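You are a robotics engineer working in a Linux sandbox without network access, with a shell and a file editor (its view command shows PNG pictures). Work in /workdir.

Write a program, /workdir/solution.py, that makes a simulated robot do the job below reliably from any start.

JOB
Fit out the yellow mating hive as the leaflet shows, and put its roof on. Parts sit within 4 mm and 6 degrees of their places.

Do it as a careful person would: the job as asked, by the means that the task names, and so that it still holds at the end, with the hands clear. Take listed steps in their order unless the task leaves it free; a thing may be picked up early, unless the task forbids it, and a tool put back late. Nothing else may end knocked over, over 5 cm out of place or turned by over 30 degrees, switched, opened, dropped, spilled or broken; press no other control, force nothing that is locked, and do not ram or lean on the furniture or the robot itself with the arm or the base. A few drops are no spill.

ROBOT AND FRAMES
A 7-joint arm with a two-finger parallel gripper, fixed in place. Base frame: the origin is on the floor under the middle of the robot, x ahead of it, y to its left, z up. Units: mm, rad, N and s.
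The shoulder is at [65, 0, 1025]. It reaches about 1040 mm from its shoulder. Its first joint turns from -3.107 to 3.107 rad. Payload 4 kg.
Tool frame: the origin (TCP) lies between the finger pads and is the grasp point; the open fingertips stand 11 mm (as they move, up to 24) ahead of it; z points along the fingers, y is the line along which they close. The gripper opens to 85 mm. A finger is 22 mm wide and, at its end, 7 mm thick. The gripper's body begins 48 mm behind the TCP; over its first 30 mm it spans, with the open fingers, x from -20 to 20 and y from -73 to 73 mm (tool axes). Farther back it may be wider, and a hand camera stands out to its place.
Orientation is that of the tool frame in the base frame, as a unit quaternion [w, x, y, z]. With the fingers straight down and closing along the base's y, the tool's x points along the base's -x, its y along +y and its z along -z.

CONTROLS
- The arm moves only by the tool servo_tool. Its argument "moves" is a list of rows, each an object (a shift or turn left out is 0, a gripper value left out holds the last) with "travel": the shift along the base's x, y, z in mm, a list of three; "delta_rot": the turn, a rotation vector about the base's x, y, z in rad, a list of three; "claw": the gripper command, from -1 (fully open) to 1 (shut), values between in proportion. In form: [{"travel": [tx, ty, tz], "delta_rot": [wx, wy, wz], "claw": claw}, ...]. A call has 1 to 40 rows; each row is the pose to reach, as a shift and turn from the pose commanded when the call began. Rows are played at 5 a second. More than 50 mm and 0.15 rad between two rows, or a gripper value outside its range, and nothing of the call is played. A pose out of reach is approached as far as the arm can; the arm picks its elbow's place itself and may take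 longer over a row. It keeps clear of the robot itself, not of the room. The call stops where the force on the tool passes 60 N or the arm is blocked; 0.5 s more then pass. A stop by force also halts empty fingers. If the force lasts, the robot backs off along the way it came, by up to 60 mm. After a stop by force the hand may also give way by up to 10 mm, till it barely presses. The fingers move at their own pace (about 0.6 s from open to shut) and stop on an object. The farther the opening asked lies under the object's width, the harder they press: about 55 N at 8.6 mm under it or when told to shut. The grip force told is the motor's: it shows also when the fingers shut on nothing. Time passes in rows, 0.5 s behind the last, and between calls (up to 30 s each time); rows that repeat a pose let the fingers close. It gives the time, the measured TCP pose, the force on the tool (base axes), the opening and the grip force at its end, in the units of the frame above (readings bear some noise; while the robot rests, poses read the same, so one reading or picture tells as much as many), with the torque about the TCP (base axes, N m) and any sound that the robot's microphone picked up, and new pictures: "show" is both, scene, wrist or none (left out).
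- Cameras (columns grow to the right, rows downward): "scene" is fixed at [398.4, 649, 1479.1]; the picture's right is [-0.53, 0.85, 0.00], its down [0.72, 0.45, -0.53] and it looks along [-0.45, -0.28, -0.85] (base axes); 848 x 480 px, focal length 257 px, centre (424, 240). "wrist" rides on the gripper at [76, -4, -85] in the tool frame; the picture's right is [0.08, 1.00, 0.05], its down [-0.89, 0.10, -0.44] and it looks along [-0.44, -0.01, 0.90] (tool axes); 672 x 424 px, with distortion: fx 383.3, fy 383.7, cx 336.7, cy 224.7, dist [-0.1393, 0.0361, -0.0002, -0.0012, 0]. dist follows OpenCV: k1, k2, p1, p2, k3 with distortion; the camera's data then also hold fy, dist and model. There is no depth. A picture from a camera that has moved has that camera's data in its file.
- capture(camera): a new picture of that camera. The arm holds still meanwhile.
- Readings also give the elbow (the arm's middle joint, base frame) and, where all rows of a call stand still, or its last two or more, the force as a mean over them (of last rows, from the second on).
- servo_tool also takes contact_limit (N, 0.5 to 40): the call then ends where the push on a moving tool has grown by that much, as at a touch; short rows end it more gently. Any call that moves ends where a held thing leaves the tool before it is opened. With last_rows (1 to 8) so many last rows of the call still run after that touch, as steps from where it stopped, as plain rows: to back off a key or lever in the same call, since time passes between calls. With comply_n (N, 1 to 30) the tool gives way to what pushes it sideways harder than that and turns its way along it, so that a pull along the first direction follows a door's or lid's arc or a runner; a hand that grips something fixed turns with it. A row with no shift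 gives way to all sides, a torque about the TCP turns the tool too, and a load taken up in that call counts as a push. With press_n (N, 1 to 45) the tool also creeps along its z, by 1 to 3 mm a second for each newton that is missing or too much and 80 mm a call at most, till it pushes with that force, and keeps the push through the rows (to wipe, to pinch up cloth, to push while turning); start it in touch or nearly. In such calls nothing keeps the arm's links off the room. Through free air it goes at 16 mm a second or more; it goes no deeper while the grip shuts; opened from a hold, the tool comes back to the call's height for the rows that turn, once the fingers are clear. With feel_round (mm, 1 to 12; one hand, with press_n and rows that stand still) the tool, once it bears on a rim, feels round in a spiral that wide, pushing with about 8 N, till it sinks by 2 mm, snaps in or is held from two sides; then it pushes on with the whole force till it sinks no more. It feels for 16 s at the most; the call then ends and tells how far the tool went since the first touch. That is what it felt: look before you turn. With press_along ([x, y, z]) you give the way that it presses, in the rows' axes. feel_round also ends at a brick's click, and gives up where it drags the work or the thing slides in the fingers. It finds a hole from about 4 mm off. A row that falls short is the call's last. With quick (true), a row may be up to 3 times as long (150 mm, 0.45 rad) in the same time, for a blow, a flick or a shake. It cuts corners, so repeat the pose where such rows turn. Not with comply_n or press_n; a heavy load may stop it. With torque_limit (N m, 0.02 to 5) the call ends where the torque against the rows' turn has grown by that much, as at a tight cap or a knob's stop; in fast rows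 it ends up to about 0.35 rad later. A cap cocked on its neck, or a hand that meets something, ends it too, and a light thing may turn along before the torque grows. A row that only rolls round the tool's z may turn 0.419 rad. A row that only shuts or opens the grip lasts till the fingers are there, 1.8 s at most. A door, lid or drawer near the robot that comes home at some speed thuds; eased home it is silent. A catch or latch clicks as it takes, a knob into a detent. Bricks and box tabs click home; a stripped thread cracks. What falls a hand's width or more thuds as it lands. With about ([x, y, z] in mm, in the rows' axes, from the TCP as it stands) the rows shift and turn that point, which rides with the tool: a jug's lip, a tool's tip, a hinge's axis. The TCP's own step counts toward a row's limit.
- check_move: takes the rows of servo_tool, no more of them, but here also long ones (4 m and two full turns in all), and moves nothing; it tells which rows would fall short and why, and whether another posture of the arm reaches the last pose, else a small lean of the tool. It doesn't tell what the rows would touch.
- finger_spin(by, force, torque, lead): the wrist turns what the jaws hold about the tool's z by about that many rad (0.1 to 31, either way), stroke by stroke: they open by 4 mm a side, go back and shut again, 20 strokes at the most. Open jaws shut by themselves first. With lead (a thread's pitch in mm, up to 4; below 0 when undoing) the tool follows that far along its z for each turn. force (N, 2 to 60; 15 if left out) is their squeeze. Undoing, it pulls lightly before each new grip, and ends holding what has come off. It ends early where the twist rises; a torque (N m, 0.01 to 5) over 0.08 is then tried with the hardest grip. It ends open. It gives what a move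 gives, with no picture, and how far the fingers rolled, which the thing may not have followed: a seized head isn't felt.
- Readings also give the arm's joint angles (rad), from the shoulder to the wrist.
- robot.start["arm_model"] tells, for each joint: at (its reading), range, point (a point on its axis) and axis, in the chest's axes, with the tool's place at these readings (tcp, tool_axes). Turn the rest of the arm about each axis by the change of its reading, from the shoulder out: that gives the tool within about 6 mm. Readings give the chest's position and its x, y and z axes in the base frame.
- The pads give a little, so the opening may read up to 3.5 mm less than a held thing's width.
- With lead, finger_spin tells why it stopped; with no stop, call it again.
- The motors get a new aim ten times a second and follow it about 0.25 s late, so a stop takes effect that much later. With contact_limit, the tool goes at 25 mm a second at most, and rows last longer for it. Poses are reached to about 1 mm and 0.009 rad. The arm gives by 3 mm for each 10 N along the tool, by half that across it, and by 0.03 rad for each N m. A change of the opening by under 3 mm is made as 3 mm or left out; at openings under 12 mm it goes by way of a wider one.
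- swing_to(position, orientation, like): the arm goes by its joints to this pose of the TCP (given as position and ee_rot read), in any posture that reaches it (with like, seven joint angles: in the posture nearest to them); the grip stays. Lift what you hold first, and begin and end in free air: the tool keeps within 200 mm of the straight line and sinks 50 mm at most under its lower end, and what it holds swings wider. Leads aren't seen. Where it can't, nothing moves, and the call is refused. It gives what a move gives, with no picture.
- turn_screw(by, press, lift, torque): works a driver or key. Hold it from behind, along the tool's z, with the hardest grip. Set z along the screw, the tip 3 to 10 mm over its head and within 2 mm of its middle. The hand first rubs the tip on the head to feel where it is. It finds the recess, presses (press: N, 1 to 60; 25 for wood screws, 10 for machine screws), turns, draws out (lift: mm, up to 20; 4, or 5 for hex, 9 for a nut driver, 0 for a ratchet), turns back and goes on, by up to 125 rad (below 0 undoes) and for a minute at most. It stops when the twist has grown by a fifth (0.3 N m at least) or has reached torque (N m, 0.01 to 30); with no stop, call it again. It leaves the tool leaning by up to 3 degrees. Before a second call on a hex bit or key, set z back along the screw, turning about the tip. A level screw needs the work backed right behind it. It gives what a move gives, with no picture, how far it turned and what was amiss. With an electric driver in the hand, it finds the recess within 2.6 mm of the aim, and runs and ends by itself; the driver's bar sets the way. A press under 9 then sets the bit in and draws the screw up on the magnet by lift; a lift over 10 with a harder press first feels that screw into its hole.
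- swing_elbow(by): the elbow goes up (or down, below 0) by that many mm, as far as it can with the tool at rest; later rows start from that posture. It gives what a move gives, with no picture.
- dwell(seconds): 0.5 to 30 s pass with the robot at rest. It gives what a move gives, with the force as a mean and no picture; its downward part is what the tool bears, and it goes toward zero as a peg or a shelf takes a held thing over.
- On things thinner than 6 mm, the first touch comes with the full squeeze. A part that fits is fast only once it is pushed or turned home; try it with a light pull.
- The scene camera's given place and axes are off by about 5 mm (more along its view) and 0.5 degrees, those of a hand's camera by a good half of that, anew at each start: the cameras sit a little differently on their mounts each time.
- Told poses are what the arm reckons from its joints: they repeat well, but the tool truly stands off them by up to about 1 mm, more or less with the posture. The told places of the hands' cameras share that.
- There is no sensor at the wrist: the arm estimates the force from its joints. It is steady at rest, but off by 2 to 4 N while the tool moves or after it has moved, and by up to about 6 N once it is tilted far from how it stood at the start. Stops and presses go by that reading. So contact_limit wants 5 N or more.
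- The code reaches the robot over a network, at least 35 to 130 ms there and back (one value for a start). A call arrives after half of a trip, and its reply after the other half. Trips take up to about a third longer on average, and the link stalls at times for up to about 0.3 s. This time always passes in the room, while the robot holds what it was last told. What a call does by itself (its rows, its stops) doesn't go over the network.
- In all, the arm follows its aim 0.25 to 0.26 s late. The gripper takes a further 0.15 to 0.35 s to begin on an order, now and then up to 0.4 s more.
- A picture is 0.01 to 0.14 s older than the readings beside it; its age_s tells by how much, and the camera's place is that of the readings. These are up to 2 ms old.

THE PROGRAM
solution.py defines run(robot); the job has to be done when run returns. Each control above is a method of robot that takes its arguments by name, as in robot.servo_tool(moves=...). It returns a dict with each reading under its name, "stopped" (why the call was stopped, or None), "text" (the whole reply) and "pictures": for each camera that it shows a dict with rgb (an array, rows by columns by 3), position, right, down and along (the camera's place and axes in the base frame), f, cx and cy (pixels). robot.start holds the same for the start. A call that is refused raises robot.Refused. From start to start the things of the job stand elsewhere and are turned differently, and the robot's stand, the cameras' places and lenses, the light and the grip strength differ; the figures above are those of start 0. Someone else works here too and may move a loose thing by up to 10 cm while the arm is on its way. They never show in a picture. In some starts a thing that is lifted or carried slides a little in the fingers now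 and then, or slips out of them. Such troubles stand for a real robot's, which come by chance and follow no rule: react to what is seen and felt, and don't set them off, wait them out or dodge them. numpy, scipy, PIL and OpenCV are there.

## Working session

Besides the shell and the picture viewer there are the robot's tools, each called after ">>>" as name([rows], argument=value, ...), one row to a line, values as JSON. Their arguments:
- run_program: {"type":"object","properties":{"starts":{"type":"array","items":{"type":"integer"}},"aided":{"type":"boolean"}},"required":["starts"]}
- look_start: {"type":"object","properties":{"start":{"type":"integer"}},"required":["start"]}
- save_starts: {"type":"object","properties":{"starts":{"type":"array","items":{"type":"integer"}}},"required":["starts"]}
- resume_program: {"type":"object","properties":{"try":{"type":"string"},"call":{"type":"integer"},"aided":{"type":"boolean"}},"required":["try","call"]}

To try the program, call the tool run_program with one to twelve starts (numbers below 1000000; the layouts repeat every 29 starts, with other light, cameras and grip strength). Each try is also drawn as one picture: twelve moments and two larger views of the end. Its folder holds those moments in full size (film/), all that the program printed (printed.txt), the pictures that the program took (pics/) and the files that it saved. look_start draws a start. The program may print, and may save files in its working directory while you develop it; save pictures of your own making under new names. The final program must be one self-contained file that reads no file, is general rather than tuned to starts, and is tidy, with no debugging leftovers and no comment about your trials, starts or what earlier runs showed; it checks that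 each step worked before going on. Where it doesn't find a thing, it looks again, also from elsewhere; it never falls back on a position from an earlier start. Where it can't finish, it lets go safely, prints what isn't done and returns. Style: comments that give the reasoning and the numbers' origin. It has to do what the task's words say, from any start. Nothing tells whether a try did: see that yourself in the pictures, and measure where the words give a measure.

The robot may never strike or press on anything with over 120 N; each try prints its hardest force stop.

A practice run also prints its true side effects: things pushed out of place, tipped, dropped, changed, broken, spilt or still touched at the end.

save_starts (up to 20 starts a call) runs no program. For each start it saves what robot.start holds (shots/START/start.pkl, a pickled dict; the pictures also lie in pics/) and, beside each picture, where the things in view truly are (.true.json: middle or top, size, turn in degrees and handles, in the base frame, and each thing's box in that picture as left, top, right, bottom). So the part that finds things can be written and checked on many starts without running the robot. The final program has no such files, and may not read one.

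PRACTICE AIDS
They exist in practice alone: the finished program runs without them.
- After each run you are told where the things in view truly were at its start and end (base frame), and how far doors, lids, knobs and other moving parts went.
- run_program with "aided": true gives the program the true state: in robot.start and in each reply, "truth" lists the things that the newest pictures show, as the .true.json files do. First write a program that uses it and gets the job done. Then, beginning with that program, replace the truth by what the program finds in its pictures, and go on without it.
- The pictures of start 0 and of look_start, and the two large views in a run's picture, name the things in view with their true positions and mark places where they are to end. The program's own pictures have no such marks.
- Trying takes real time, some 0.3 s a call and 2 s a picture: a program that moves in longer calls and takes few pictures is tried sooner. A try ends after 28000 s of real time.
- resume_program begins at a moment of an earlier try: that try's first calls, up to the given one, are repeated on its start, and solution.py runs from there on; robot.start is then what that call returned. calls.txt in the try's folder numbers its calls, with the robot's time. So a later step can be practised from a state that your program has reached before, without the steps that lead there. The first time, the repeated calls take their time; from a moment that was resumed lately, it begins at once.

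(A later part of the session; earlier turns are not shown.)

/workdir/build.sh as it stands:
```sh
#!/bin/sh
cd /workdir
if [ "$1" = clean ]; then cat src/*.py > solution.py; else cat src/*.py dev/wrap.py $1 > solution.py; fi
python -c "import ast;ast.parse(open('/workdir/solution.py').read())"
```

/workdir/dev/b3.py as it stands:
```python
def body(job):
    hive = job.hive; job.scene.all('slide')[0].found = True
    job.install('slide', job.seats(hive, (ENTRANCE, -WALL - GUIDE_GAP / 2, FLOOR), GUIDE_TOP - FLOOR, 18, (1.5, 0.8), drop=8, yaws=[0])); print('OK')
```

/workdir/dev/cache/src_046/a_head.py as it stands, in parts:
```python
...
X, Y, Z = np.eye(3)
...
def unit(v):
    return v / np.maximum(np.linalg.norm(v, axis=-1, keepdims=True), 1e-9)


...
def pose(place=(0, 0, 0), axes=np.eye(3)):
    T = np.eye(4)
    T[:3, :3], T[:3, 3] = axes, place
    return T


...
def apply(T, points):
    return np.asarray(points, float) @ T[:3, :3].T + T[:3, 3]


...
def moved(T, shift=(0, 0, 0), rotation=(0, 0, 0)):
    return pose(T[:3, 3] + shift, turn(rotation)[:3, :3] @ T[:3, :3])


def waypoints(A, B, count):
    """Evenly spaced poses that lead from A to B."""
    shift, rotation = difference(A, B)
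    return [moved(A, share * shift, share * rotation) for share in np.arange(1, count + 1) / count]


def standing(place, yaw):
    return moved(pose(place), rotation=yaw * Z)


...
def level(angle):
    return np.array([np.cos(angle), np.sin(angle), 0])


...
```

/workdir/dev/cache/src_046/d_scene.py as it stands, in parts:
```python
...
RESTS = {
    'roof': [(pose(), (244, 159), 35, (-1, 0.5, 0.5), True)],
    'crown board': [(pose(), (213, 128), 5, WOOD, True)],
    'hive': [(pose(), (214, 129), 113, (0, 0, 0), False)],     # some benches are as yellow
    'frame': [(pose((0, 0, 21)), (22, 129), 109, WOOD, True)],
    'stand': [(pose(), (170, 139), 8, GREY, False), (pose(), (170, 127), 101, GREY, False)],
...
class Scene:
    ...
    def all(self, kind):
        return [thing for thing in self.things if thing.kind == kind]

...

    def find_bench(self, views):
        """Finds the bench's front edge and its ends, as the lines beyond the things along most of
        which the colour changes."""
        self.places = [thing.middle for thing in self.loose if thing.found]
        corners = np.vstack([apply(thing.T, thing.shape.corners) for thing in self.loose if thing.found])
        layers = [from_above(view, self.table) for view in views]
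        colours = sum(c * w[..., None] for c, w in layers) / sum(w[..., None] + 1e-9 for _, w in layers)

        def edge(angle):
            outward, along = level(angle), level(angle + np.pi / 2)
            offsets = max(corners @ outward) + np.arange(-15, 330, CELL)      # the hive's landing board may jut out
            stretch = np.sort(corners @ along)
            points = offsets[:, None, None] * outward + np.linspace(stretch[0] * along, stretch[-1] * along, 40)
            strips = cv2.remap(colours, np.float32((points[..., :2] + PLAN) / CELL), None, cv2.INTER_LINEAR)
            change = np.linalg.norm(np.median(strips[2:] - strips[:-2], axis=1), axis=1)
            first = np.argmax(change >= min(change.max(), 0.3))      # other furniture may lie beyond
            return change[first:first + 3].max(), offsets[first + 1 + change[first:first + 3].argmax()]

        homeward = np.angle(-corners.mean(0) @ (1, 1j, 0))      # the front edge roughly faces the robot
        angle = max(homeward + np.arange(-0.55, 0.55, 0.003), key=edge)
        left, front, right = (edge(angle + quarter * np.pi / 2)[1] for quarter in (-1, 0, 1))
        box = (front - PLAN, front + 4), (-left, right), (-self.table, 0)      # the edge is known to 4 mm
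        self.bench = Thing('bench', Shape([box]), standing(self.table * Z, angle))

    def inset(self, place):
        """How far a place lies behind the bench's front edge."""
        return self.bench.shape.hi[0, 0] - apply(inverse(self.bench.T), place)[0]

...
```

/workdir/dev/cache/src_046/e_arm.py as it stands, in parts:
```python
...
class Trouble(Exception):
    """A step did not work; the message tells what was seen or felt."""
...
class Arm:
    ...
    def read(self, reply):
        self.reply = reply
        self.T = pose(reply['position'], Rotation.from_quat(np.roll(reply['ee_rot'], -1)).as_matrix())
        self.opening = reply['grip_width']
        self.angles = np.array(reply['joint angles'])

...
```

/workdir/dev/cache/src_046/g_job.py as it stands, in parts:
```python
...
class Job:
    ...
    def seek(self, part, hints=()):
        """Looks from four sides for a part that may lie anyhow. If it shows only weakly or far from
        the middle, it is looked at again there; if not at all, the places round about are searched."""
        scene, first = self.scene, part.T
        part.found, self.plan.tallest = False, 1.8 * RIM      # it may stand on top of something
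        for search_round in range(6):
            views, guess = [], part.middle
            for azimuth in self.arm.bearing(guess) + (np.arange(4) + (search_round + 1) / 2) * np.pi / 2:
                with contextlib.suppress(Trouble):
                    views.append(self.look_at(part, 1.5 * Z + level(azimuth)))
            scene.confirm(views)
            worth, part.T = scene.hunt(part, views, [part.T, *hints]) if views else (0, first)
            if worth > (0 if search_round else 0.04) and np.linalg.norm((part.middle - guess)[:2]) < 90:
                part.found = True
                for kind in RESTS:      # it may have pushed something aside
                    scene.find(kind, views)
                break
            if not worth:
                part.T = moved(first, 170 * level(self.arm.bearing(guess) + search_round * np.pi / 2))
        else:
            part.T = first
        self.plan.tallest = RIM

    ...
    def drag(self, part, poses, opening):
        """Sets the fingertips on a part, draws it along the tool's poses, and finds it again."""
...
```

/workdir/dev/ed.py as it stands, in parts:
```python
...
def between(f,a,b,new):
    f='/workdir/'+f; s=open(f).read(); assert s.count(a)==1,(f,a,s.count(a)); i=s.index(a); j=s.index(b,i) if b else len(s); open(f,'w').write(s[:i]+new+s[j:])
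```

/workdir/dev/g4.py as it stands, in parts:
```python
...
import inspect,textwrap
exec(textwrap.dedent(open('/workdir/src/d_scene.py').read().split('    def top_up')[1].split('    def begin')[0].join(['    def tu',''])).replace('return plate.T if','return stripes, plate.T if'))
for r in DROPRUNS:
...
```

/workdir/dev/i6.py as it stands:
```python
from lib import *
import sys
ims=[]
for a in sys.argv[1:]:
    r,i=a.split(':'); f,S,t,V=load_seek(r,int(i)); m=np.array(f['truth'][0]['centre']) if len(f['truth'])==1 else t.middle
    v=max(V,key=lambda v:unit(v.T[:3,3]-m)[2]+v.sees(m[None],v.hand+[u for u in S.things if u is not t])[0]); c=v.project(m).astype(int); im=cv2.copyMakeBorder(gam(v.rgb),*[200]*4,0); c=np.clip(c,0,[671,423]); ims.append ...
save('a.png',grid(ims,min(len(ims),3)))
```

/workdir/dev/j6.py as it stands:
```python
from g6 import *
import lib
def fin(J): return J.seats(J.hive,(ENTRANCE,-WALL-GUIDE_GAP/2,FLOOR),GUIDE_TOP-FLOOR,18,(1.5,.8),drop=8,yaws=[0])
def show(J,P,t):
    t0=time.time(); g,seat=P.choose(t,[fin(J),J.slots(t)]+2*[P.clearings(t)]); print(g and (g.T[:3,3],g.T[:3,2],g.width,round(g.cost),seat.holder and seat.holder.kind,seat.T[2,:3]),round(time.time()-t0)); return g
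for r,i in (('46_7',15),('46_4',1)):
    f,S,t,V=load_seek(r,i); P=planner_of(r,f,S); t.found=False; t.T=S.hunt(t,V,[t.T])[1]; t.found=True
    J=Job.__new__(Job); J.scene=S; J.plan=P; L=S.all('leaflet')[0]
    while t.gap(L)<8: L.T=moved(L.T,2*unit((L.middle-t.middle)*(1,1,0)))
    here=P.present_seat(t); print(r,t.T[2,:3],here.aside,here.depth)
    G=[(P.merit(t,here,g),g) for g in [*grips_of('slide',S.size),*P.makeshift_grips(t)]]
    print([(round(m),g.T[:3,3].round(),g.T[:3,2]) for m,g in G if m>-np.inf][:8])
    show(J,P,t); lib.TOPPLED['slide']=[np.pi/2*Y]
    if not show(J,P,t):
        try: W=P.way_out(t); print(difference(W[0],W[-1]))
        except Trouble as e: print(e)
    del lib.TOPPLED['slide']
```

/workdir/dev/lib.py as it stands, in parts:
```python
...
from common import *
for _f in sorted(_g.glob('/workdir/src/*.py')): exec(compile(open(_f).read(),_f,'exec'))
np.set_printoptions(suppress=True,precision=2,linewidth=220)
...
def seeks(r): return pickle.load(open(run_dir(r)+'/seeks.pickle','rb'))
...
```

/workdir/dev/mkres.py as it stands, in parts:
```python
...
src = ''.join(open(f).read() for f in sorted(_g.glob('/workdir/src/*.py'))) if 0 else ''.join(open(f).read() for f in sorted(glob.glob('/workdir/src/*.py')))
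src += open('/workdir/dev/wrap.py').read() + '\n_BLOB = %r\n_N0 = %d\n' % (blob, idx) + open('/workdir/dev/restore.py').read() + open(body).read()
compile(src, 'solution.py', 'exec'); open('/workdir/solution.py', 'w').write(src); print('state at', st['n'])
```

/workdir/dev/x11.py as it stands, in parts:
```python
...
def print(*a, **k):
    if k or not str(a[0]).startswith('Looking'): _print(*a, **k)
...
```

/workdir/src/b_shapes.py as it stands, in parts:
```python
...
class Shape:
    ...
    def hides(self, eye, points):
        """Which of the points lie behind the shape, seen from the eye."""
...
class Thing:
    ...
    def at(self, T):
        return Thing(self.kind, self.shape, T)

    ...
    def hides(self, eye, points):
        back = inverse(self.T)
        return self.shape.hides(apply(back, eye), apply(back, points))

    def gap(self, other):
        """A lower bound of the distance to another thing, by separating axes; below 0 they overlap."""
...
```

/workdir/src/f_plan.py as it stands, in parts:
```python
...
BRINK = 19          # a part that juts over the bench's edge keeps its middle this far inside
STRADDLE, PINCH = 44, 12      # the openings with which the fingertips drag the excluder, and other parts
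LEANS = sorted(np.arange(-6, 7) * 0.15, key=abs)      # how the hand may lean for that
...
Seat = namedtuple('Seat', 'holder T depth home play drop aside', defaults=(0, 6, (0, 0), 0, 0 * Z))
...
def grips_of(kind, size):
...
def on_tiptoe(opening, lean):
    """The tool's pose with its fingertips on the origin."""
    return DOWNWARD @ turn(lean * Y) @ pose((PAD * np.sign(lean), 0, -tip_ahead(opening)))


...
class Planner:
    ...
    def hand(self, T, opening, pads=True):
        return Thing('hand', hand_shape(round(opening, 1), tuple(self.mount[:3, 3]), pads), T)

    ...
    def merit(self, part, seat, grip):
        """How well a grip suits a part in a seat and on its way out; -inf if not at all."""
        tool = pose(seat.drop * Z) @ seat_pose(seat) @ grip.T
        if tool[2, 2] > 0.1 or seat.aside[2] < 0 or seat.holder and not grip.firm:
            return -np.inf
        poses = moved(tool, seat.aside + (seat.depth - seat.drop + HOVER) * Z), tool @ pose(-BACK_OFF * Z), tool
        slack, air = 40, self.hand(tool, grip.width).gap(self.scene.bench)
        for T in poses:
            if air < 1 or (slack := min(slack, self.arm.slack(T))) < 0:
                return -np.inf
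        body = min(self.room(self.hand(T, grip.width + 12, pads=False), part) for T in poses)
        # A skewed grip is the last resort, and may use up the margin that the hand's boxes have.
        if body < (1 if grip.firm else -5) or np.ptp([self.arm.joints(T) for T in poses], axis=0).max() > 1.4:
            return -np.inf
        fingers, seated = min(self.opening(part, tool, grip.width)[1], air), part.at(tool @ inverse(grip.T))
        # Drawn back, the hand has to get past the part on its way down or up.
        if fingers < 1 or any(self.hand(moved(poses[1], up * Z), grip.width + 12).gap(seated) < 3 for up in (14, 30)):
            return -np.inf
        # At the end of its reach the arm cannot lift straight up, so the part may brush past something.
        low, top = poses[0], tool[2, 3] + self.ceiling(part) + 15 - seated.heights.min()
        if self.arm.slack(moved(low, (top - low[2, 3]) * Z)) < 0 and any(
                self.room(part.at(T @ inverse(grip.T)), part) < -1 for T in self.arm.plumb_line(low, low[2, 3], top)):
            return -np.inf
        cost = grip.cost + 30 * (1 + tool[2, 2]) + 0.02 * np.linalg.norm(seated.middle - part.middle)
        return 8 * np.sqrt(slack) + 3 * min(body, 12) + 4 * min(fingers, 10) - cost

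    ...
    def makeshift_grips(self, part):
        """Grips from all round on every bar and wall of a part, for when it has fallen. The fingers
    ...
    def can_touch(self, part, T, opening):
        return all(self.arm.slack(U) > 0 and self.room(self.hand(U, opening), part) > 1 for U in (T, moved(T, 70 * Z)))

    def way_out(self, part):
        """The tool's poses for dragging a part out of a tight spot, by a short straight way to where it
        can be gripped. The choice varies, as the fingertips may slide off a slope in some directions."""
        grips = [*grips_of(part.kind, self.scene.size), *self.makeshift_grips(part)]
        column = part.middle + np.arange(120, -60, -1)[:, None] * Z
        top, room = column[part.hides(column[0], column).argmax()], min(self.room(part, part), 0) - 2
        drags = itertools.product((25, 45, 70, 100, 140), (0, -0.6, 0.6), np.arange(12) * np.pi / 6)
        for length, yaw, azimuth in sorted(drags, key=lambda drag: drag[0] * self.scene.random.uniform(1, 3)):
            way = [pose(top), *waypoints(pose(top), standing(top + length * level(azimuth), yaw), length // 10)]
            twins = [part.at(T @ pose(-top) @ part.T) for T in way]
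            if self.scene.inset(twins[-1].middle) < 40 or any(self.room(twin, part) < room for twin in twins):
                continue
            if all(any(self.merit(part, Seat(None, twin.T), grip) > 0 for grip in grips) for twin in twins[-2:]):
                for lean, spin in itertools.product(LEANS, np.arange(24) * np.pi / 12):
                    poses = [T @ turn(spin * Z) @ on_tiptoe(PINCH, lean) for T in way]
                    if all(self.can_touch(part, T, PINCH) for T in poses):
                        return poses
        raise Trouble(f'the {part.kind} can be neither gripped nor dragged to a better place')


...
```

```bash
cd /workdir && export OMP_NUM_THREADS=1 && cat dev/ed.py && cat > /tmp/e1.py <<'E'
import sys; sys.path.insert(0,'/workdir/dev')
def sub(f,a,b):
    p='/workdir/src/'+f; s=open(p).read(); assert s.count(a)==1,(f,a,s.count(a)); open(p,'w').write(s.replace(a,b))
sub('f_plan.py',"""        column = part.middle + np.arange(120, -60, -1)[:, None] * Z
""","""        cores = apply(part.T, (part.shape.lo + part.shape.hi) / 2)
        column = cores[np.linalg.norm(cores - part.middle, axis=1).argmin()] + np.arange(120, -2, -1)[:, None] * Z
""")
sub('f_plan.py',"""        return 8 * np.sqrt(slack) + 3""","""        cost += 0.08 * max(BOUNCE - self.scene.inset(seated.middle), 0)
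        return 8 * np.sqrt(slack) + 3""")
sub('f_plan.py',"""STRADDLE, PINCH =""","""BOUNCE = 200        # about so far a part may bounce if it falls, so places nearer the edge are avoided
STRADDLE, PINCH =""")
sub('d_scene.py',"""    def find_bench(self, views):""","""    def make_room(self, part):
        \"\"\"The leaflet's shape includes a wide margin, which gives way where a part has been seen.\"\"\"
        leaflet = self.all('leaflet')[0]
        away = unit((leaflet.middle - part.middle) * (1, 1, 0))
        while part.gap(leaflet) < 8:
            leaflet.T = moved(leaflet.T, 2 * away)

    def find_bench(self, views):""")
sub('g_job.py',"""                part.found = True
                for kind in RESTS:""","""                part.found = True
                scene.make_room(part)
                for kind in RESTS:""")
E
python /tmp/e1.py; cd dev; python j6.py; python - <<'E'
from lib import *
print(seeks('46_4')[1]['n'],seeks('46_7')[15]['n'])
E
grep -n -m3 -A3 "hunt1 " ../runs/046_start4/log.txt | cut -c1-100; cat restore.py
```

```text
def sub(f,a,b):
    f='/workdir/'+f; s=open(f).read(); assert s.count(a)==1,(f,a,s.count(a)); open(f,'w').write(s.replace(a,b))
def between(f,a,b,new):
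    f='/workdir/'+f; s=open(f).read(); assert s.count(a)==1,(f,a,s.count(a)); i=s.index(a); j=s.index(b,i) if b else len(s); open(f,'w').write(s[:i]+new+s[j:])
46_7 [-0.02  0.97  0.25] [0. 0. 0.] 15
[]
None 1
None 1
(array([-23.44, -11.56,   0.  ]), array([-0. , -0. ,  0.6]))
46_4 [-0.97  0.24  0.01] [24.97  0.    1.25] 0
[]
None 2
None 2
the slide can be neither gripped nor dragged to a better place
262 1042
320:  hunt1 slide 4 w 0.043 [ 499.1  467.8   18.4] off 47 tilt 90 ERR 0.1,-0.2,-0.5/-1.3 tilt 90
321-   #263 t636 swun [  217.   509.  1130.] e [-0.2  0.2  0.1] [-2.5 -3.3  0.4] F [-0.5, -0.5, 1.8]
322-   #265 t638 swun [  371.   341.  1125.] e [ 0.2  0.2  0.3] [ 0.4  1.5  0.5] F [-0.2, 0.6, 0.7] 
323-   #267 t640 swun [  498.   141.  1126.] e [-0.4 -0.1  0.4] [-1.6  2.4  1. ] F [-0.1, 2.3, 1.2] 
import base64, zlib
def _run(robot):
    st = pickle.loads(zlib.decompress(base64.b64decode(_BLOB))); _n[0] = _N0
    r = robot.dwell(seconds=0.5); r = dict(r, **st['start']); r['pictures'] = robot.capture(camera='wrist')['pictures']; robot.start = r
    job = Job(robot); S = job.scene; job.plan.mount = st['mount']
    S.table, S.size, S.mount_error, S.places = st['table'], st['size'], st['mount_error'], st['places']; lo, hi, T = st['bench']; S.bench = Thing('bench', Shape([list(zip(lo[0], hi[0]))]), T)
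    for kind, T, held, found in st['things']:
        t = S.make(kind, T) if kind in MODELS else Thing('leaflet', Shape([(span(245), (0.72 * z - 10, 215), (z, z + 29)) for z in range(0, 290, 29)]), T) if kind == 'leaflet' else None
        if t: t.found, t.holder = found, held or None; S.things.append(t)
    for t in S.things:
        if t.holder: t.holder = job.hive
    S.things.append(Thing('robot', ROBOT, pose(job.arm.shoulder)))
    body(job)
def tr(kind): return [{k: o[k] for k in ('centre', 'yaw', 'tilt')} for o in _truth[0] or [] if o['name'] == NAMES[kind]]
```

```bash
cd /workdir && export OMP_NUM_THREADS=1 && cat > /tmp/e1.py <<'E'
import sys; sys.path.insert(0,'/workdir/dev')
from ed import *
between('src/f_plan.py',"    def way_out(self, part):","        raise Trouble(f'the {part.kind} can be neither gripped nor dragged to a better place')",'''    def touches(self, part):
        """Poses with the fingertips on a part, as near its middle as there is room for the hand."""
        boxes = apply(part.T, part.shape.corners).reshape(-1, 8, 3)
        box = min(boxes, key=lambda box: np.linalg.norm(box.mean(0) - part.middle))
        for share, corner in [(0, box[0]), *itertools.product((0.4, 0.8), box)]:
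            column = share * corner + (1 - share) * box.mean(0) + np.arange(120, -2, -1)[:, None] * Z
            top = column[part.hides(column[0], column).argmax()]
            poses = [standing(top, spin) @ on_tiptoe(PINCH, lean) for lean in LEANS for spin in np.arange(24) * np.pi / 12]
            if poses := [T for T in poses if self.can_touch(part, T, PINCH)]:
                yield top, poses

    def way_out(self, part):
        """The tool's poses for dragging a part out of a tight spot, by a short straight way to where it
        can be gripped. The choice varies, as the fingertips may slide off a slope in some directions."""
        grips, room = [*grips_of(part.kind, self.scene.size), *self.makeshift_grips(part)], min(self.room(part, part), 0) - 2
        drags = sorted(itertools.product((25, 45, 70, 100, 140), (0, -0.6, 0.6), np.arange(12) * np.pi / 6),
                       key=lambda drag: drag[0] * self.scene.random.uniform(1, 3))
        for (top, touches), (length, yaw, azimuth) in itertools.product(itertools.islice(self.touches(part), 3), drags):
            way = [pose(top), *waypoints(pose(top), standing(top + length * level(azimuth), yaw), length // 10)] @ pose(-top)
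            twins = [part.at(T) for T in way @ part.T]
            if self.scene.inset(twins[-1].middle) < 40 or any(self.room(twin, part) < room for twin in twins):
                continue
            if all(any(self.merit(part, Seat(None, twin.T), grip) > 0 for grip in grips) for twin in twins[-2:]):
                for touch in touches:
                    if all(self.can_touch(part, T, PINCH) for T in way @ touch):
                        return list(way @ touch)
''')
E
python /tmp/e1.py; cd dev; sed -i 's/print(difference(W\[0\],W\[-1\]))/print(difference(W[0],W[-1]),W[0][:3,2:].T)/' j6.py; time python j6.py
```

```text
46_7 [-0.02  0.97  0.25] [0. 0. 0.] 15
[]
None 1
None 1
(array([-23.44, -11.56,   0.  ]), array([-0. , -0. ,  0.6])) [[  0.21   0.21  -0.96]
 [513.89 659.57 777.92]]
46_4 [-0.97  0.24  0.01] [24.97  0.    1.25] 0
[]
None 2
None 2
(array([38.75, -3.3 ,  0.  ]), array([ 0. , -0. , -0.6])) [[ -0.55   0.55  -0.62]
 [521.67 471.63 777.85]]
real	0m47.654s
user	0m46.294s
sys	0m0.196s
```

```bash
cd /workdir/dev && export OMP_NUM_THREADS=1 && sed "s/job.scene.all('slide')\[0\].found = True/job.seek(job.scene.all('slide')[0])/" b3.py > b5.py && python mkres.py 46_4 266 b5.py
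```

```text
state at 266
```

>>> resume_program(try="046_start4", call=266, aided=true)

```text
start 4: the program ran to its end; ended at 1315 s after 270 calls; force stops 0; side effects: none; picture: runs/047_start4/film.png
truly, at the start (base frame, mm): hive body middle [592.0, 181.0, 793.0], turned -11.0 degrees; wax frame middle [426.0, 473.0, 801.0], turned 91.0 degrees; wax frame middle [427.0, 421.0, 801.0], turned 91.0 degrees; wax frame middle [428.0, 370.0, 801.0], turned 91.0 degrees; queen excluder middle [497.0, 615.0, 790.0], turned -63.0 degrees; entrance slide middle [614.0, 461.0, 742.0], turned -12.0 degrees; fondant feeder middle [540.0, -251.0, 782.0], turned 9.0 degrees; crown board middle [525.0, -79.0, 748.0], turned -80.0 degrees; hive roof middle [750.0, -119.0, 764.0], turned -57.0 degrees
truly, at the end (base frame, mm): hive body middle [592.0, 181.0, 793.0], turned -11.0 degrees; wax frame middle [595.0, 195.0, 801.0], turned 169.0 degrees; wax frame middle [521.0, 209.0, 801.0], turned -10.0 degrees; wax frame middle [558.0, 202.0, 801.0], turned 169.0 degrees; queen excluder middle [620.0, 189.0, 794.0], turned -11.0 degrees; entrance slide middle [485.0, 474.0, 758.0], turned -5.0 degrees; fondant feeder middle [658.0, 184.0, 792.0], turned -11.0 degrees; crown board middle [525.0, -79.0, 748.0], turned -80.0 degrees; hive roof middle [750.0, -119.0, 764.0], turned -57.0 degrees; frame stand middle [425.0, 421.0, 788.0], turned -88.0 degrees; slotted block middle [461.0, 599.0, 752.0], turned -63.0 degrees; mating hive leaflet middle [843.0, 315.0, 871.0], turned -72.0 degrees
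Looking again, as the slide was not found.
Looking again, as the slide can be neither gripped nor dragged to a better place.
Looking again, as the slide can be neither gripped nor dragged to a better place.
Looking again, as the slide can be neither gripped nor dragged to a better place.
Looking again, as the slide can be neither gripped nor dragged to a better place.
Looking again, as the slide can be neither gripped nor dragged to a better place.
Looking again, as the slide can be neither gripped nor dragged to a better place.
Looking again, as the slide can be neither gripped nor dragged to a better place.
Looking again, as the slide can be neither gripped nor dragged to a better place.
CRASH
```

```bash
cd /workdir && grep -A7 "^DRAG" runs/047_start4/log.txt | grep -E "play|DRAG" | cut -c1-200; grep hunt runs/047_start4/log.txt; tail -8 runs/047_start4/log.txt | cut -c1-150; cd dev; python i6.py 47_4:1 47_4:2 47_4:3 47_4:4
```

```text
DRAG slide cpu 25
   #285 t695 play [ 522.  472.  799.] e [ 0.5  0.3  0.2] [-1.7  3.8  0.2] F [1.2, -1.9, -1.1] w 12.0
   #286 t702 play [ 522.  471.  770.] e [-0.1 -0.3 -0.3] [-1.7  3.8  0.2] F [-1.2, -1.7, -1.3] w 12.0
   #287 t705 play [ 557.  473.  762.] e [-3.4  4.8 -8.2] [ 17.8   6.8   5.8] F [-5.9, 1.6, 9.2] w 12.0
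  hunt0 slide 4 w 0.049 [ 499.1  467.6   18.8] off 0 tilt 90 ERR 0.1,-0.4,-0.1/0.9 tilt 90
  hunt1 slide 4 w 0.000 [ 536.   482.9    3.3] off 0 tilt 90 ERR 51.0,8.9,-15.6/-44.8 tilt 90
  hunt2 slide 4 w 0.000 [ 655.3  603.9    3.3] off 0 tilt 90 ERR 170.3,129.9,-15.6/-44.8 tilt 90
  hunt3 slide 4 w 0.000 [ 414.9  602.2    3.3] off 0 tilt 90 ERR -70.1,128.2,-15.6/-44.8 tilt 90
  hunt4 slide 4 w 0.000 [ 449.6  336.4    3.3] off 0 tilt 90 ERR -35.4,-137.6,-15.6/-44.8 tilt 90
  hunt5 slide 4 w 0.000 [ 647.   354.2    3.3] off 0 tilt 90 ERR 162.0,-119.8,-15.6/-44.8 tilt 90
  hunt6 slide 4 w 0.100 [ 486.2  474.6   18.4] off 218 tilt 90 ERR 1.2,0.6,-0.5/-1.4 tilt 90
  hunt7 slide 4 w 0.043 [ 485.4  474.7   18.9] off 51 tilt 89 ERR 0.4,0.7,-0.0/-2.5 tilt 90
  hunt8 slide 4 w 0.041 [ 485.8  474.3   19. ] off 0 tilt 90 ERR 0.8,0.3,0.1/1.0 tilt 90
  hunt9 slide 4 w 0.046 [ 485.5  474.2   18.9] off 0 tilt 90 ERR 0.5,0.2,-0.0/-1.4 tilt 90
  File "solution.py", line 1971, in install
    self.drag(part, plan.way_out(part), PINCH)
                    ~~~~~~~~~~~~^^^^^^
  File "solution.py", line 1549, in way_out
    raise Trouble(f'the {part.kind} can be neither gripped nor dragged to a better place')
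<run_path>.Trouble: the slide can be neither gripped nor dragged to a better place

END real 660 cpu 232 calls 536
```

View /workdir/v/a.png

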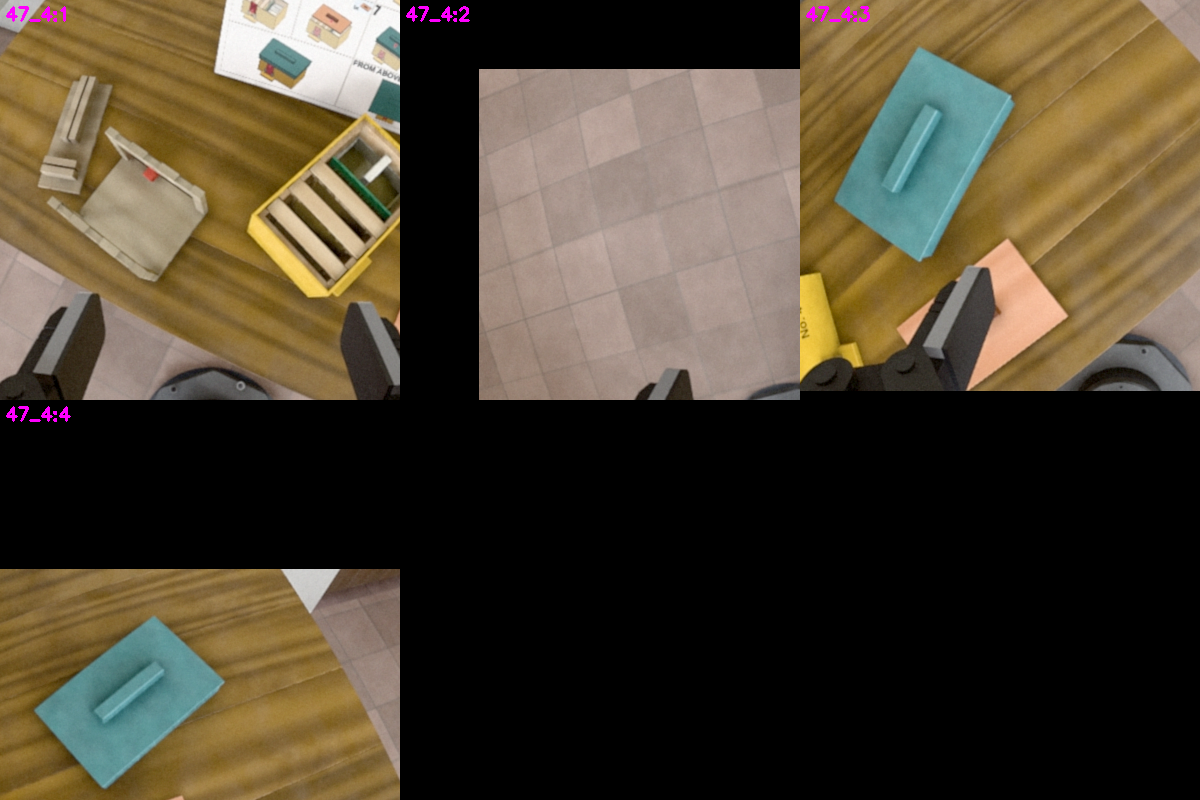

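```bash
cd /workdir && export OMP_NUM_THREADS=1 && cat > /tmp/e1.py <<'E'
import sys; sys.path.insert(0,'/workdir/dev')
from ed import *
between('src/f_plan.py',"    def touches(self, part):","            top = column[part.hides",'''    def touches(self, part):
        """Poses with the fingertips on a part's top face, as near its middle as there is room for the hand."""
        boxes, axes = apply(part.T, part.shape.corners).reshape(-1, 8, 3), part.T[:3, :3].T
        box = min(boxes, key=lambda box: np.linalg.norm(box.mean(0) - part.middle))
        face = box[(box - box.mean(0)) @ max([*axes, *-axes], key=Z.dot) > 0]
        for share, corner in [(0, face[0]), *itertools.product((0.4, 0.75), face)]:
            column = share * corner + (1 - share) * face.mean(0) + np.arange(120, -2, -1)[:, None] * Z
''')
E
python /tmp/e1.py; cd dev; time python j6.py; python mkres.py 46_4 266 b5.py
```

```text
46_7 [-0.02  0.97  0.25] [0. 0. 0.] 15
[]
None 1
None 1
(array([-23.44, -11.56,   0.  ]), array([-0. , -0. ,  0.6])) [[  0.21   0.21  -0.96]
 [513.69 659.27 778.31]]
46_4 [-0.97  0.24  0.01] [24.97  0.    1.25] 0
[]
None 2
None 2
(array([59.35, 39.12,  0.  ]), array([-0. ,  0. ,  0.6])) [[  0.15   0.    -0.99]
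 [518.41 495.44 804.89]]
state at 266
real	0m37.756s
user	0m37.597s
sys	0m0.144s
```

>>> resume_program(try="046_start4", call=266, aided=true)

```text
start 4: the program ran to its end; ended at 832 s after 70 calls; force stops 0; side effects: none; picture: runs/048_start4/film.png
truly, at the start (base frame, mm): hive body middle [592.0, 181.0, 793.0], turned -11.0 degrees; wax frame middle [426.0, 473.0, 801.0], turned 91.0 degrees; wax frame middle [427.0, 421.0, 801.0], turned 91.0 degrees; wax frame middle [428.0, 370.0, 801.0], turned 91.0 degrees; queen excluder middle [497.0, 615.0, 790.0], turned -63.0 degrees; entrance slide middle [614.0, 461.0, 742.0], turned -12.0 degrees; fondant feeder middle [540.0, -251.0, 782.0], turned 9.0 degrees; crown board middle [525.0, -79.0, 748.0], turned -80.0 degrees; hive roof middle [750.0, -119.0, 764.0], turned -57.0 degrees
truly, at the end (base frame, mm): hive body middle [592.0, 181.0, 793.0], turned -11.0 degrees; wax frame middle [595.0, 195.0, 801.0], turned 169.0 degrees; wax frame middle [521.0, 209.0, 801.0], turned -10.0 degrees; wax frame middle [558.0, 202.0, 801.0], turned 169.0 degrees; queen excluder middle [620.0, 189.0, 794.0], turned -11.0 degrees; entrance slide middle [543.0, 127.0, 788.0], turned -11.0 degrees; fondant feeder middle [658.0, 184.0, 792.0], turned -11.0 degrees; crown board middle [525.0, -79.0, 748.0], turned -80.0 degrees; hive roof middle [750.0, -119.0, 764.0], turned -57.0 degrees; mating hive leaflet middle [843.0, 315.0, 871.0], turned -72.0 degrees
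OK
```

```bash
cd /workdir/dev && export OMP_NUM_THREADS=1 && sh lg.sh 048; python mkres.py 46_7 1042 b5.py
```

```text
== 4 hunt0(.04 o0 T90 e0 T90) |sl DRAG hunt1(.16 o52 T90 e1 T90) >h 0 END real 195 cpu 43 calls 336
state at 1042
```

>>> resume_program(try="046_start7", call=1042, aided=true)

```text
start 7: the program ran to its end; ended at 2745 s after 177 calls; force stops 0; side effects: none; picture: runs/049_start7/film.png
truly, at the start (base frame, mm): hive body middle [519.0, 289.0, 795.0], turned 162.0 degrees; wax frame middle [295.0, 546.0, 802.0], turned 118.0 degrees; wax frame middle [319.0, 499.0, 802.0], turned 118.0 degrees; wax frame middle [344.0, 452.0, 802.0], turned 118.0 degrees; queen excluder middle [253.0, 630.0, 791.0], turned -54.0 degrees; entrance slide middle [171.0, 667.0, 742.0], turned 101.0 degrees; fondant feeder middle [641.0, -163.0, 783.0], turned -148.0 degrees; crown board middle [499.0, 33.0, 748.0], turned -67.0 degrees; hive roof middle [801.0, 65.0, 764.0], turned -1.0 degrees; frame stand middle [319.0, 499.0, 789.0], turned -62.0 degrees
truly, at the end (base frame, mm): hive body middle [520.0, 289.0, 795.0], turned 162.0 degrees; wax frame middle [516.0, 275.0, 802.0], turned 162.0 degrees; wax frame middle [552.0, 263.0, 802.0], turned -19.0 degrees; wax frame middle [588.0, 251.0, 802.0], turned 162.0 degrees; queen excluder middle [490.0, 283.0, 795.0], turned -18.0 degrees; entrance slide middle [577.0, 336.0, 789.0], turned 162.0 degrees; fondant feeder middle [453.0, 296.0, 793.0], turned -18.0 degrees; crown board middle [499.0, 33.0, 748.0], turned -67.0 degrees; hive roof middle [801.0, 65.0, 764.0], turned -1.0 degrees; mating hive leaflet middle [729.0, 501.0, 870.0], turned -58.0 degrees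; frame stand middle [318.0, 499.0, 789.0], turned -62.0 degrees; slotted block middle [220.0, 606.0, 752.0], turned -54.0 degrees
OK
```

```bash
cd /workdir && sh dev/lg.sh 049 && ./build.sh && cp -r src dev/cache/src_050
```

```text
== 7 hunt0(.18 o0 T75 e1 T76) |sl DRAG hunt1(.23 o22 T76 e1 T76) DRAG hunt2(.22 o22 T76 e1 T76) DRAG hunt3(.22 o17 T76 e1 T76) >N -0 >b -0 >h hold(-4,0,-1|3) 0 END real 357 cpu 91 calls 1219
```

>>> run_program(starts=[117,118,119,120,121,122,123,124,125,126,127,128], aided=true)

```text
start 117: the program ran to its end; ended at 1016 s after 452 calls; force stops 0; side effects: none; picture: runs/050_start117/film.png
truly, at the start (base frame, mm): hive body middle [510.0, 257.0, 796.0], turned 123.0 degrees; wax frame middle [291.0, 443.0, 804.0], turned 119.0 degrees; wax frame middle [318.0, 395.0, 804.0], turned 119.0 degrees; wax frame middle [345.0, 347.0, 804.0], turned 119.0 degrees; queen excluder middle [365.0, 574.0, 792.0], turned -88.0 degrees; entrance slide middle [181.0, 489.0, 741.0], turned -157.0 degrees; fondant feeder middle [835.0, -249.0, 784.0], turned 155.0 degrees; crown board middle [589.0, -74.0, 747.0], turned -59.0 degrees; hive roof middle [780.0, 34.0, 764.0], turned 20.0 degrees
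truly, at the end (base frame, mm): hive body middle [510.0, 257.0, 796.0], turned 123.0 degrees; entrance slide middle [587.0, 260.0, 789.0], turned 123.0 degrees; hive roof middle [497.0, 249.0, 866.0], turned 124.0 degrees; frame stand middle [318.0, 395.0, 790.0], turned -61.0 degrees; mating hive leaflet middle [753.0, 445.0, 879.0], turned -62.0 degrees; slotted block middle [323.0, 573.0, 752.0], turned -88.0 degrees
Looking again, as the part has slipped out of the fingers.
Looking again, as the part has slipped out of the fingers.
Looking again, as the roof does not show where it was expected.
The hive is fitted out and has its roof on.

start 118: the program ran to its end; ended at 760 s after 341 calls; force stops 0; side effects: none; picture: runs/050_start118/film.png
truly, at the start (base frame, mm): hive body middle [300.0, 349.0, 798.0], turned 40.0 degrees; wax frame middle [135.0, 539.0, 805.0], turned 126.0 degrees; wax frame middle [166.0, 495.0, 805.0], turned 126.0 degrees; wax frame middle [198.0, 452.0, 805.0], turned 126.0 degrees; queen excluder middle [116.0, 743.0, 794.0], turned -57.0 degrees; entrance slide middle [-36.0, 579.0, 744.0], turned -131.0 degrees; fondant feeder middle [640.0, -11.0, 786.0], turned -145.0 degrees; crown board middle [495.0, 151.0, 750.0], turned -72.0 degrees; hive roof middle [680.0, 297.0, 767.0], turned 139.0 degrees
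truly, at the end (base frame, mm): hive body middle [300.0, 349.0, 798.0], turned 40.0 degrees; entrance slide middle [312.0, 275.0, 792.0], turned 40.0 degrees; hive roof middle [291.0, 362.0, 866.0], turned -140.0 degrees; mating hive leaflet middle [452.0, 625.0, 872.0], turned -33.0 degrees; frame stand middle [166.0, 495.0, 792.0], turned -54.0 degrees
The hive is fitted out and has its roof on.

start 119: the program ran to its end; ended at 742 s after 336 calls; force stops 0; side effects: none; picture: runs/050_start119/film.png
truly, at the start (base frame, mm): hive body middle [400.0, 400.0, 788.0], turned 38.0 degrees; wax frame middle [142.0, 567.0, 796.0], turned 128.0 degrees; wax frame middle [176.0, 524.0, 796.0], turned 128.0 degrees; wax frame middle [209.0, 482.0, 796.0], turned 128.0 degrees; queen excluder middle [90.0, 645.0, 785.0], turned -53.0 degrees; entrance slide middle [43.0, 718.0, 735.0], turned -43.0 degrees; fondant feeder middle [771.0, -6.0, 777.0], turned 42.0 degrees; crown board middle [502.0, 94.0, 741.0], turned 125.0 degrees; hive roof middle [741.0, 298.0, 758.0], turned 38.0 degrees; frame stand middle [176.0, 524.0, 782.0], turned -52.0 degrees; slotted block middle [57.0, 621.0, 745.0], turned -53.0 degrees
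truly, at the end (base frame, mm): hive body middle [399.0, 401.0, 788.0], turned 38.0 degrees; entrance slide middle [409.0, 326.0, 782.0], turned 39.0 degrees; hive roof middle [389.0, 413.0, 857.0], turned 38.0 degrees; mating hive leaflet middle [535.0, 689.0, 864.0], turned -36.0 degrees; frame stand middle [176.0, 524.0, 782.0], turned -52.0 degrees
The hive is fitted out and has its roof on.

start 120: the program ran to its end; ended at 777 s after 349 calls; force stops 0; side effects: none; picture: runs/050_start120/film.png
truly, at the start (base frame, mm): hive body middle [592.0, 181.0, 793.0], turned -11.0 degrees; wax frame middle [426.0, 473.0, 801.0], turned 91.0 degrees; wax frame middle [427.0, 421.0, 801.0], turned 91.0 degrees; wax frame middle [428.0, 370.0, 801.0], turned 91.0 degrees; queen excluder middle [497.0, 615.0, 790.0], turned -63.0 degrees; entrance slide middle [613.0, 457.0, 742.0], turned -12.0 degrees; fondant feeder middle [540.0, -251.0, 782.0], turned 9.0 degrees; crown board middle [525.0, -79.0, 748.0], turned -80.0 degrees; hive roof middle [750.0, -119.0, 764.0], turned -57.0 degrees; frame stand middle [427.0, 421.0, 788.0], turned -89.0 degrees
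truly, at the end (base frame, mm): hive body middle [591.0, 181.0, 793.0], turned -11.0 degrees; entrance slide middle [542.0, 127.0, 788.0], turned -11.0 degrees; hive roof middle [594.0, 195.0, 860.0], turned 169.0 degrees; mating hive leaflet middle [843.0, 315.0, 871.0], turned -72.0 degrees
Looking again, as the part has slipped out of the fingers.
The hive is fitted out and has its roof on.

start 121: the program ran to its end; ended at 827 s after 364 calls; force stops 0; side effects: none; picture: runs/050_start121/film.png
truly, at the start (base frame, mm): hive body middle [438.0, 539.0, 795.0], turned 24.0 degrees; wax frame middle [100.0, 585.0, 803.0], turned 139.0 degrees; wax frame middle [141.0, 549.0, 803.0], turned 139.0 degrees; wax frame middle [182.0, 513.0, 803.0], turned 139.0 degrees; queen excluder middle [57.0, 722.0, 791.0], turned -48.0 degrees; entrance slide middle [280.0, 607.0, 741.0], turned -92.0 degrees; fondant feeder middle [724.0, 16.0, 783.0], turned 111.0 degrees; crown board middle [496.0, 202.0, 747.0], turned -41.0 degrees; hive roof middle [747.0, 246.0, 764.0], turned -41.0 degrees; frame stand middle [141.0, 549.0, 789.0], turned -41.0 degrees
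truly, at the end (base frame, mm): hive body middle [436.0, 539.0, 795.0], turned 24.0 degrees; entrance slide middle [426.0, 463.0, 788.0], turned 24.0 degrees; hive roof middle [429.0, 553.0, 864.0], turned 24.0 degrees; mating hive leaflet middle [635.0, 707.0, 878.0], turned -42.0 degrees
The hive is fitted out and has its roof on.

start 122: the program ran to its end; ended at 3084 s after 813 calls; force stops 1, the hardest at 60 N; side effects: none; picture: runs/050_start122/film.png
truly, at the start (base frame, mm): hive body middle [372.0, 601.0, 804.0], turned 118.0 degrees; wax frame middle [154.0, 552.0, 811.0], turned 115.0 degrees; wax frame middle [176.0, 504.0, 811.0], turned 115.0 degrees; wax frame middle [198.0, 456.0, 811.0], turned 115.0 degrees; queen excluder middle [98.0, 813.0, 800.0], turned -42.0 degrees; entrance slide middle [258.0, 754.0, 751.0], turned -122.0 degrees; fondant feeder middle [605.0, 74.0, 792.0], turned 180.0 degrees; crown board middle [445.0, 204.0, 757.0], turned -50.0 degrees; hive roof middle [568.0, 415.0, 773.0], turned -135.0 degrees; frame stand middle [176.0, 504.0, 798.0], turned -65.0 degrees
truly, at the end (base frame, mm): hive body middle [373.0, 602.0, 804.0], turned 118.0 degrees; wax frame middle [360.0, 596.0, 811.0], turned -62.0 degrees; wax frame middle [379.0, 561.0, 811.0], turned 118.0 degrees; wax frame middle [396.0, 526.0, 811.0], turned -62.0 degrees; queen excluder middle [347.0, 620.0, 804.0], turned -62.0 degrees; entrance slide middle [1.0, 629.0, 757.0], turned 115.0 degrees; fondant feeder middle [330.0, 654.0, 802.0], turned 118.0 degrees; crown board middle [445.0, 204.0, 757.0], turned -50.0 degrees; hive roof middle [568.0, 415.0, 773.0], turned -135.0 degrees; frame stand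 middle [176.0, 504.0, 798.0], turned -65.0 degrees; slotted block middle [59.0, 779.0, 761.0], turned -42.0 degrees
Looking again, as the part has slipped out of the fingers.
Not done, as the slide could not be brought to its place. Still to be fitted: slide, crown board, roof.

start 123: the program ran to its end; ended at 871 s after 384 calls; force stops 0; side effects: none; picture: runs/050_start123/film.png
truly, at the start (base frame, mm): hive body middle [519.0, 289.0, 795.0], turned 162.0 degrees; wax frame middle [294.0, 546.0, 802.0], turned 118.0 degrees; wax frame middle [319.0, 499.0, 802.0], turned 118.0 degrees; wax frame middle [344.0, 452.0, 802.0], turned 118.0 degrees; queen excluder middle [253.0, 630.0, 791.0], turned -54.0 degrees; entrance slide middle [175.0, 668.0, 742.0], turned 101.0 degrees; fondant feeder middle [641.0, -163.0, 783.0], turned -148.0 degrees; crown board middle [499.0, 33.0, 748.0], turned -67.0 degrees; hive roof middle [801.0, 65.0, 764.0], turned -1.0 degrees
truly, at the end (base frame, mm): hive body middle [520.0, 286.0, 795.0], turned 161.0 degrees; entrance slide middle [576.0, 334.0, 788.0], turned 161.0 degrees; hive roof middle [515.0, 272.0, 862.0], turned -19.0 degrees; frame stand middle [319.0, 499.0, 789.0], turned -62.0 degrees; mating hive leaflet middle [729.0, 501.0, 870.0], turned -58.0 degrees
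Looking again, as the part has slipped out of the fingers.
Looking again, as the fingers shut to 0.0 mm on the slide.
The hive is fitted out and has its roof on.

start 124: the program ran to its end; ended at 911 s after 404 calls; force stops 0; side effects: none; picture: runs/050_start124/film.png
truly, at the start (base frame, mm): hive body middle [489.0, 439.0, 800.0], turned 151.0 degrees; wax frame middle [254.0, 615.0, 807.0], turned 123.0 degrees; wax frame middle [282.0, 571.0, 807.0], turned 123.0 degrees; wax frame middle [310.0, 528.0, 807.0], turned 123.0 degrees; queen excluder middle [290.0, 742.0, 797.0], turned -64.0 degrees; entrance slide middle [151.0, 773.0, 749.0], turned -142.0 degrees; fondant feeder middle [733.0, -30.0, 789.0], turned -109.0 degrees; crown board middle [526.0, 99.0, 754.0], turned -58.0 degrees; hive roof middle [672.0, 214.0, 770.0], turned -73.0 degrees
truly, at the end (base frame, mm): hive body middle [490.0, 439.0, 800.0], turned 151.0 degrees; entrance slide middle [553.0, 474.0, 794.0], turned 151.0 degrees; hive roof middle [483.0, 427.0, 866.0], turned 151.0 degrees; frame stand middle [282.0, 571.0, 794.0], turned -57.0 degrees; slotted block middle [255.0, 727.0, 759.0], turned -65.0 degrees; mating hive leaflet middle [806.0, 530.0, 869.0], turned -61.0 degrees
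Looking again, as the part has slipped out of the fingers.
Looking again, as the crown board does not show where it was expected.
The hive is fitted out and has its roof on.

start 125: the program ran to its end; ended at 803 s after 357 calls; force stops 0; side effects: none; picture: runs/050_start125/film.png
truly, at the start (base frame, mm): hive body middle [532.0, 378.0, 803.0], turned -130.0 degrees; wax frame middle [288.0, 507.0, 811.0], turned 142.0 degrees; wax frame middle [328.0, 475.0, 811.0], turned 142.0 degrees; wax frame middle [369.0, 443.0, 811.0], turned 142.0 degrees; queen excluder middle [247.0, 669.0, 800.0], turned -48.0 degrees; entrance slide middle [325.0, 780.0, 752.0], turned 108.0 degrees; fondant feeder middle [722.0, -55.0, 792.0], turned -78.0 degrees; crown board middle [587.0, 142.0, 758.0], turned -67.0 degrees; hive roof middle [795.0, 155.0, 774.0], turned -53.0 degrees; frame stand middle [328.0, 475.0, 798.0], turned -38.0 degrees
truly, at the end (base frame, mm): hive body middle [532.0, 379.0, 803.0], turned -130.0 degrees; entrance slide middle [509.0, 448.0, 797.0], turned -130.0 degrees; hive roof middle [544.0, 371.0, 869.0], turned 50.0 degrees; frame stand middle [328.0, 475.0, 798.0], turned -38.0 degrees; mating hive leaflet middle [773.0, 554.0, 893.0], turned -52.0 degrees
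The hive is fitted out and has its roof on.

start 126: the program ran to its end; ended at 695 s after 308 calls; force stops 0; side effects: none; picture: runs/050_start126/film.png
truly, at the start (base frame, mm): hive body middle [439.0, 344.0, 792.0], turned -58.0 degrees; wax frame middle [175.0, 434.0, 800.0], turned 119.0 degrees; wax frame middle [200.0, 388.0, 800.0], turned 119.0 degrees; wax frame middle [226.0, 341.0, 800.0], turned 119.0 degrees; queen excluder middle [162.0, 724.0, 788.0], turned -29.0 degrees; entrance slide middle [100.0, 575.0, 741.0], turned -10.0 degrees; fondant feeder middle [517.0, -176.0, 780.0], turned -106.0 degrees; crown board middle [475.0, 37.0, 745.0], turned -60.0 degrees; hive roof middle [711.0, 135.0, 761.0], turned 117.0 degrees; frame stand middle [200.0, 388.0, 786.0], turned -61.0 degrees
truly, at the end (base frame, mm): hive body middle [439.0, 344.0, 792.0], turned -58.0 degrees; entrance slide middle [364.0, 342.0, 786.0], turned -58.0 degrees; hive roof middle [452.0, 351.0, 860.0], turned 122.0 degrees; frame stand middle [200.0, 388.0, 786.0], turned -61.0 degrees; mating hive leaflet middle [650.0, 568.0, 879.0], turned -59.0 degrees
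The hive is fitted out and has its roof on.

start 127: the program ran to its end; ended at 828 s after 372 calls; force stops 0; side effects: none; picture: runs/050_start127/film.png
truly, at the start (base frame, mm): hive body middle [418.0, 238.0, 793.0], turned -58.0 degrees; wax frame middle [336.0, 535.0, 801.0], turned 149.0 degrees; wax frame middle [380.0, 508.0, 801.0], turned 149.0 degrees; wax frame middle [424.0, 481.0, 801.0], turned 149.0 degrees; queen excluder middle [255.0, 618.0, 790.0], turned -35.0 degrees; entrance slide middle [196.0, 711.0, 742.0], turned 164.0 degrees; fondant feeder middle [767.0, -41.0, 782.0], turned 108.0 degrees; crown board middle [636.0, 76.0, 748.0], turned -33.0 degrees; hive roof middle [598.0, 386.0, 764.0], turned -50.0 degrees; frame stand middle [380.0, 508.0, 788.0], turned -31.0 degrees; slotted block middle [231.0, 586.0, 752.0], turned -35.0 degrees
truly, at the end (base frame, mm): hive body middle [418.0, 239.0, 793.0], turned -58.0 degrees; entrance slide middle [346.0, 238.0, 788.0], turned -58.0 degrees; hive roof middle [431.0, 246.0, 859.0], turned -58.0 degrees
Looking again, as the part has slipped out of the fingers.
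The hive is fitted out and has its roof on.

start 128: the program ran to its end; ended at 691 s after 331 calls; force stops 0; side effects: none; picture: runs/050_start128/film.png
truly, at the start (base frame, mm): hive body middle [536.0, 490.0, 803.0], turned 132.0 degrees; wax frame middle [243.0, 507.0, 810.0], turned 126.0 degrees; wax frame middle [274.0, 465.0, 810.0], turned 126.0 degrees; wax frame middle [305.0, 422.0, 810.0], turned 126.0 degrees; queen excluder middle [242.0, 644.0, 799.0], turned -59.0 degrees; entrance slide middle [171.0, 709.0, 751.0], turned -56.0 degrees; fondant feeder middle [680.0, -66.0, 791.0], turned 6.0 degrees; crown board middle [553.0, 129.0, 756.0], turned -45.0 degrees; hive roof middle [778.0, 199.0, 773.0], turned -142.0 degrees
truly, at the end (base frame, mm): hive body middle [537.0, 490.0, 803.0], turned 133.0 degrees; entrance slide middle [609.0, 504.0, 797.0], turned 133.0 degrees; hive roof middle [526.0, 480.0, 870.0], turned -47.0 degrees; frame stand middle [274.0, 465.0, 797.0], turned -54.0 degrees; mating hive leaflet middle [793.0, 587.0, 888.0], turned -51.0 degrees; slotted block middle [217.0, 629.0, 761.0], turned -59.0 degrees
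Looking again, as the feeder does not show where it was expected.
The hive is fitted out and has its roof on.
```

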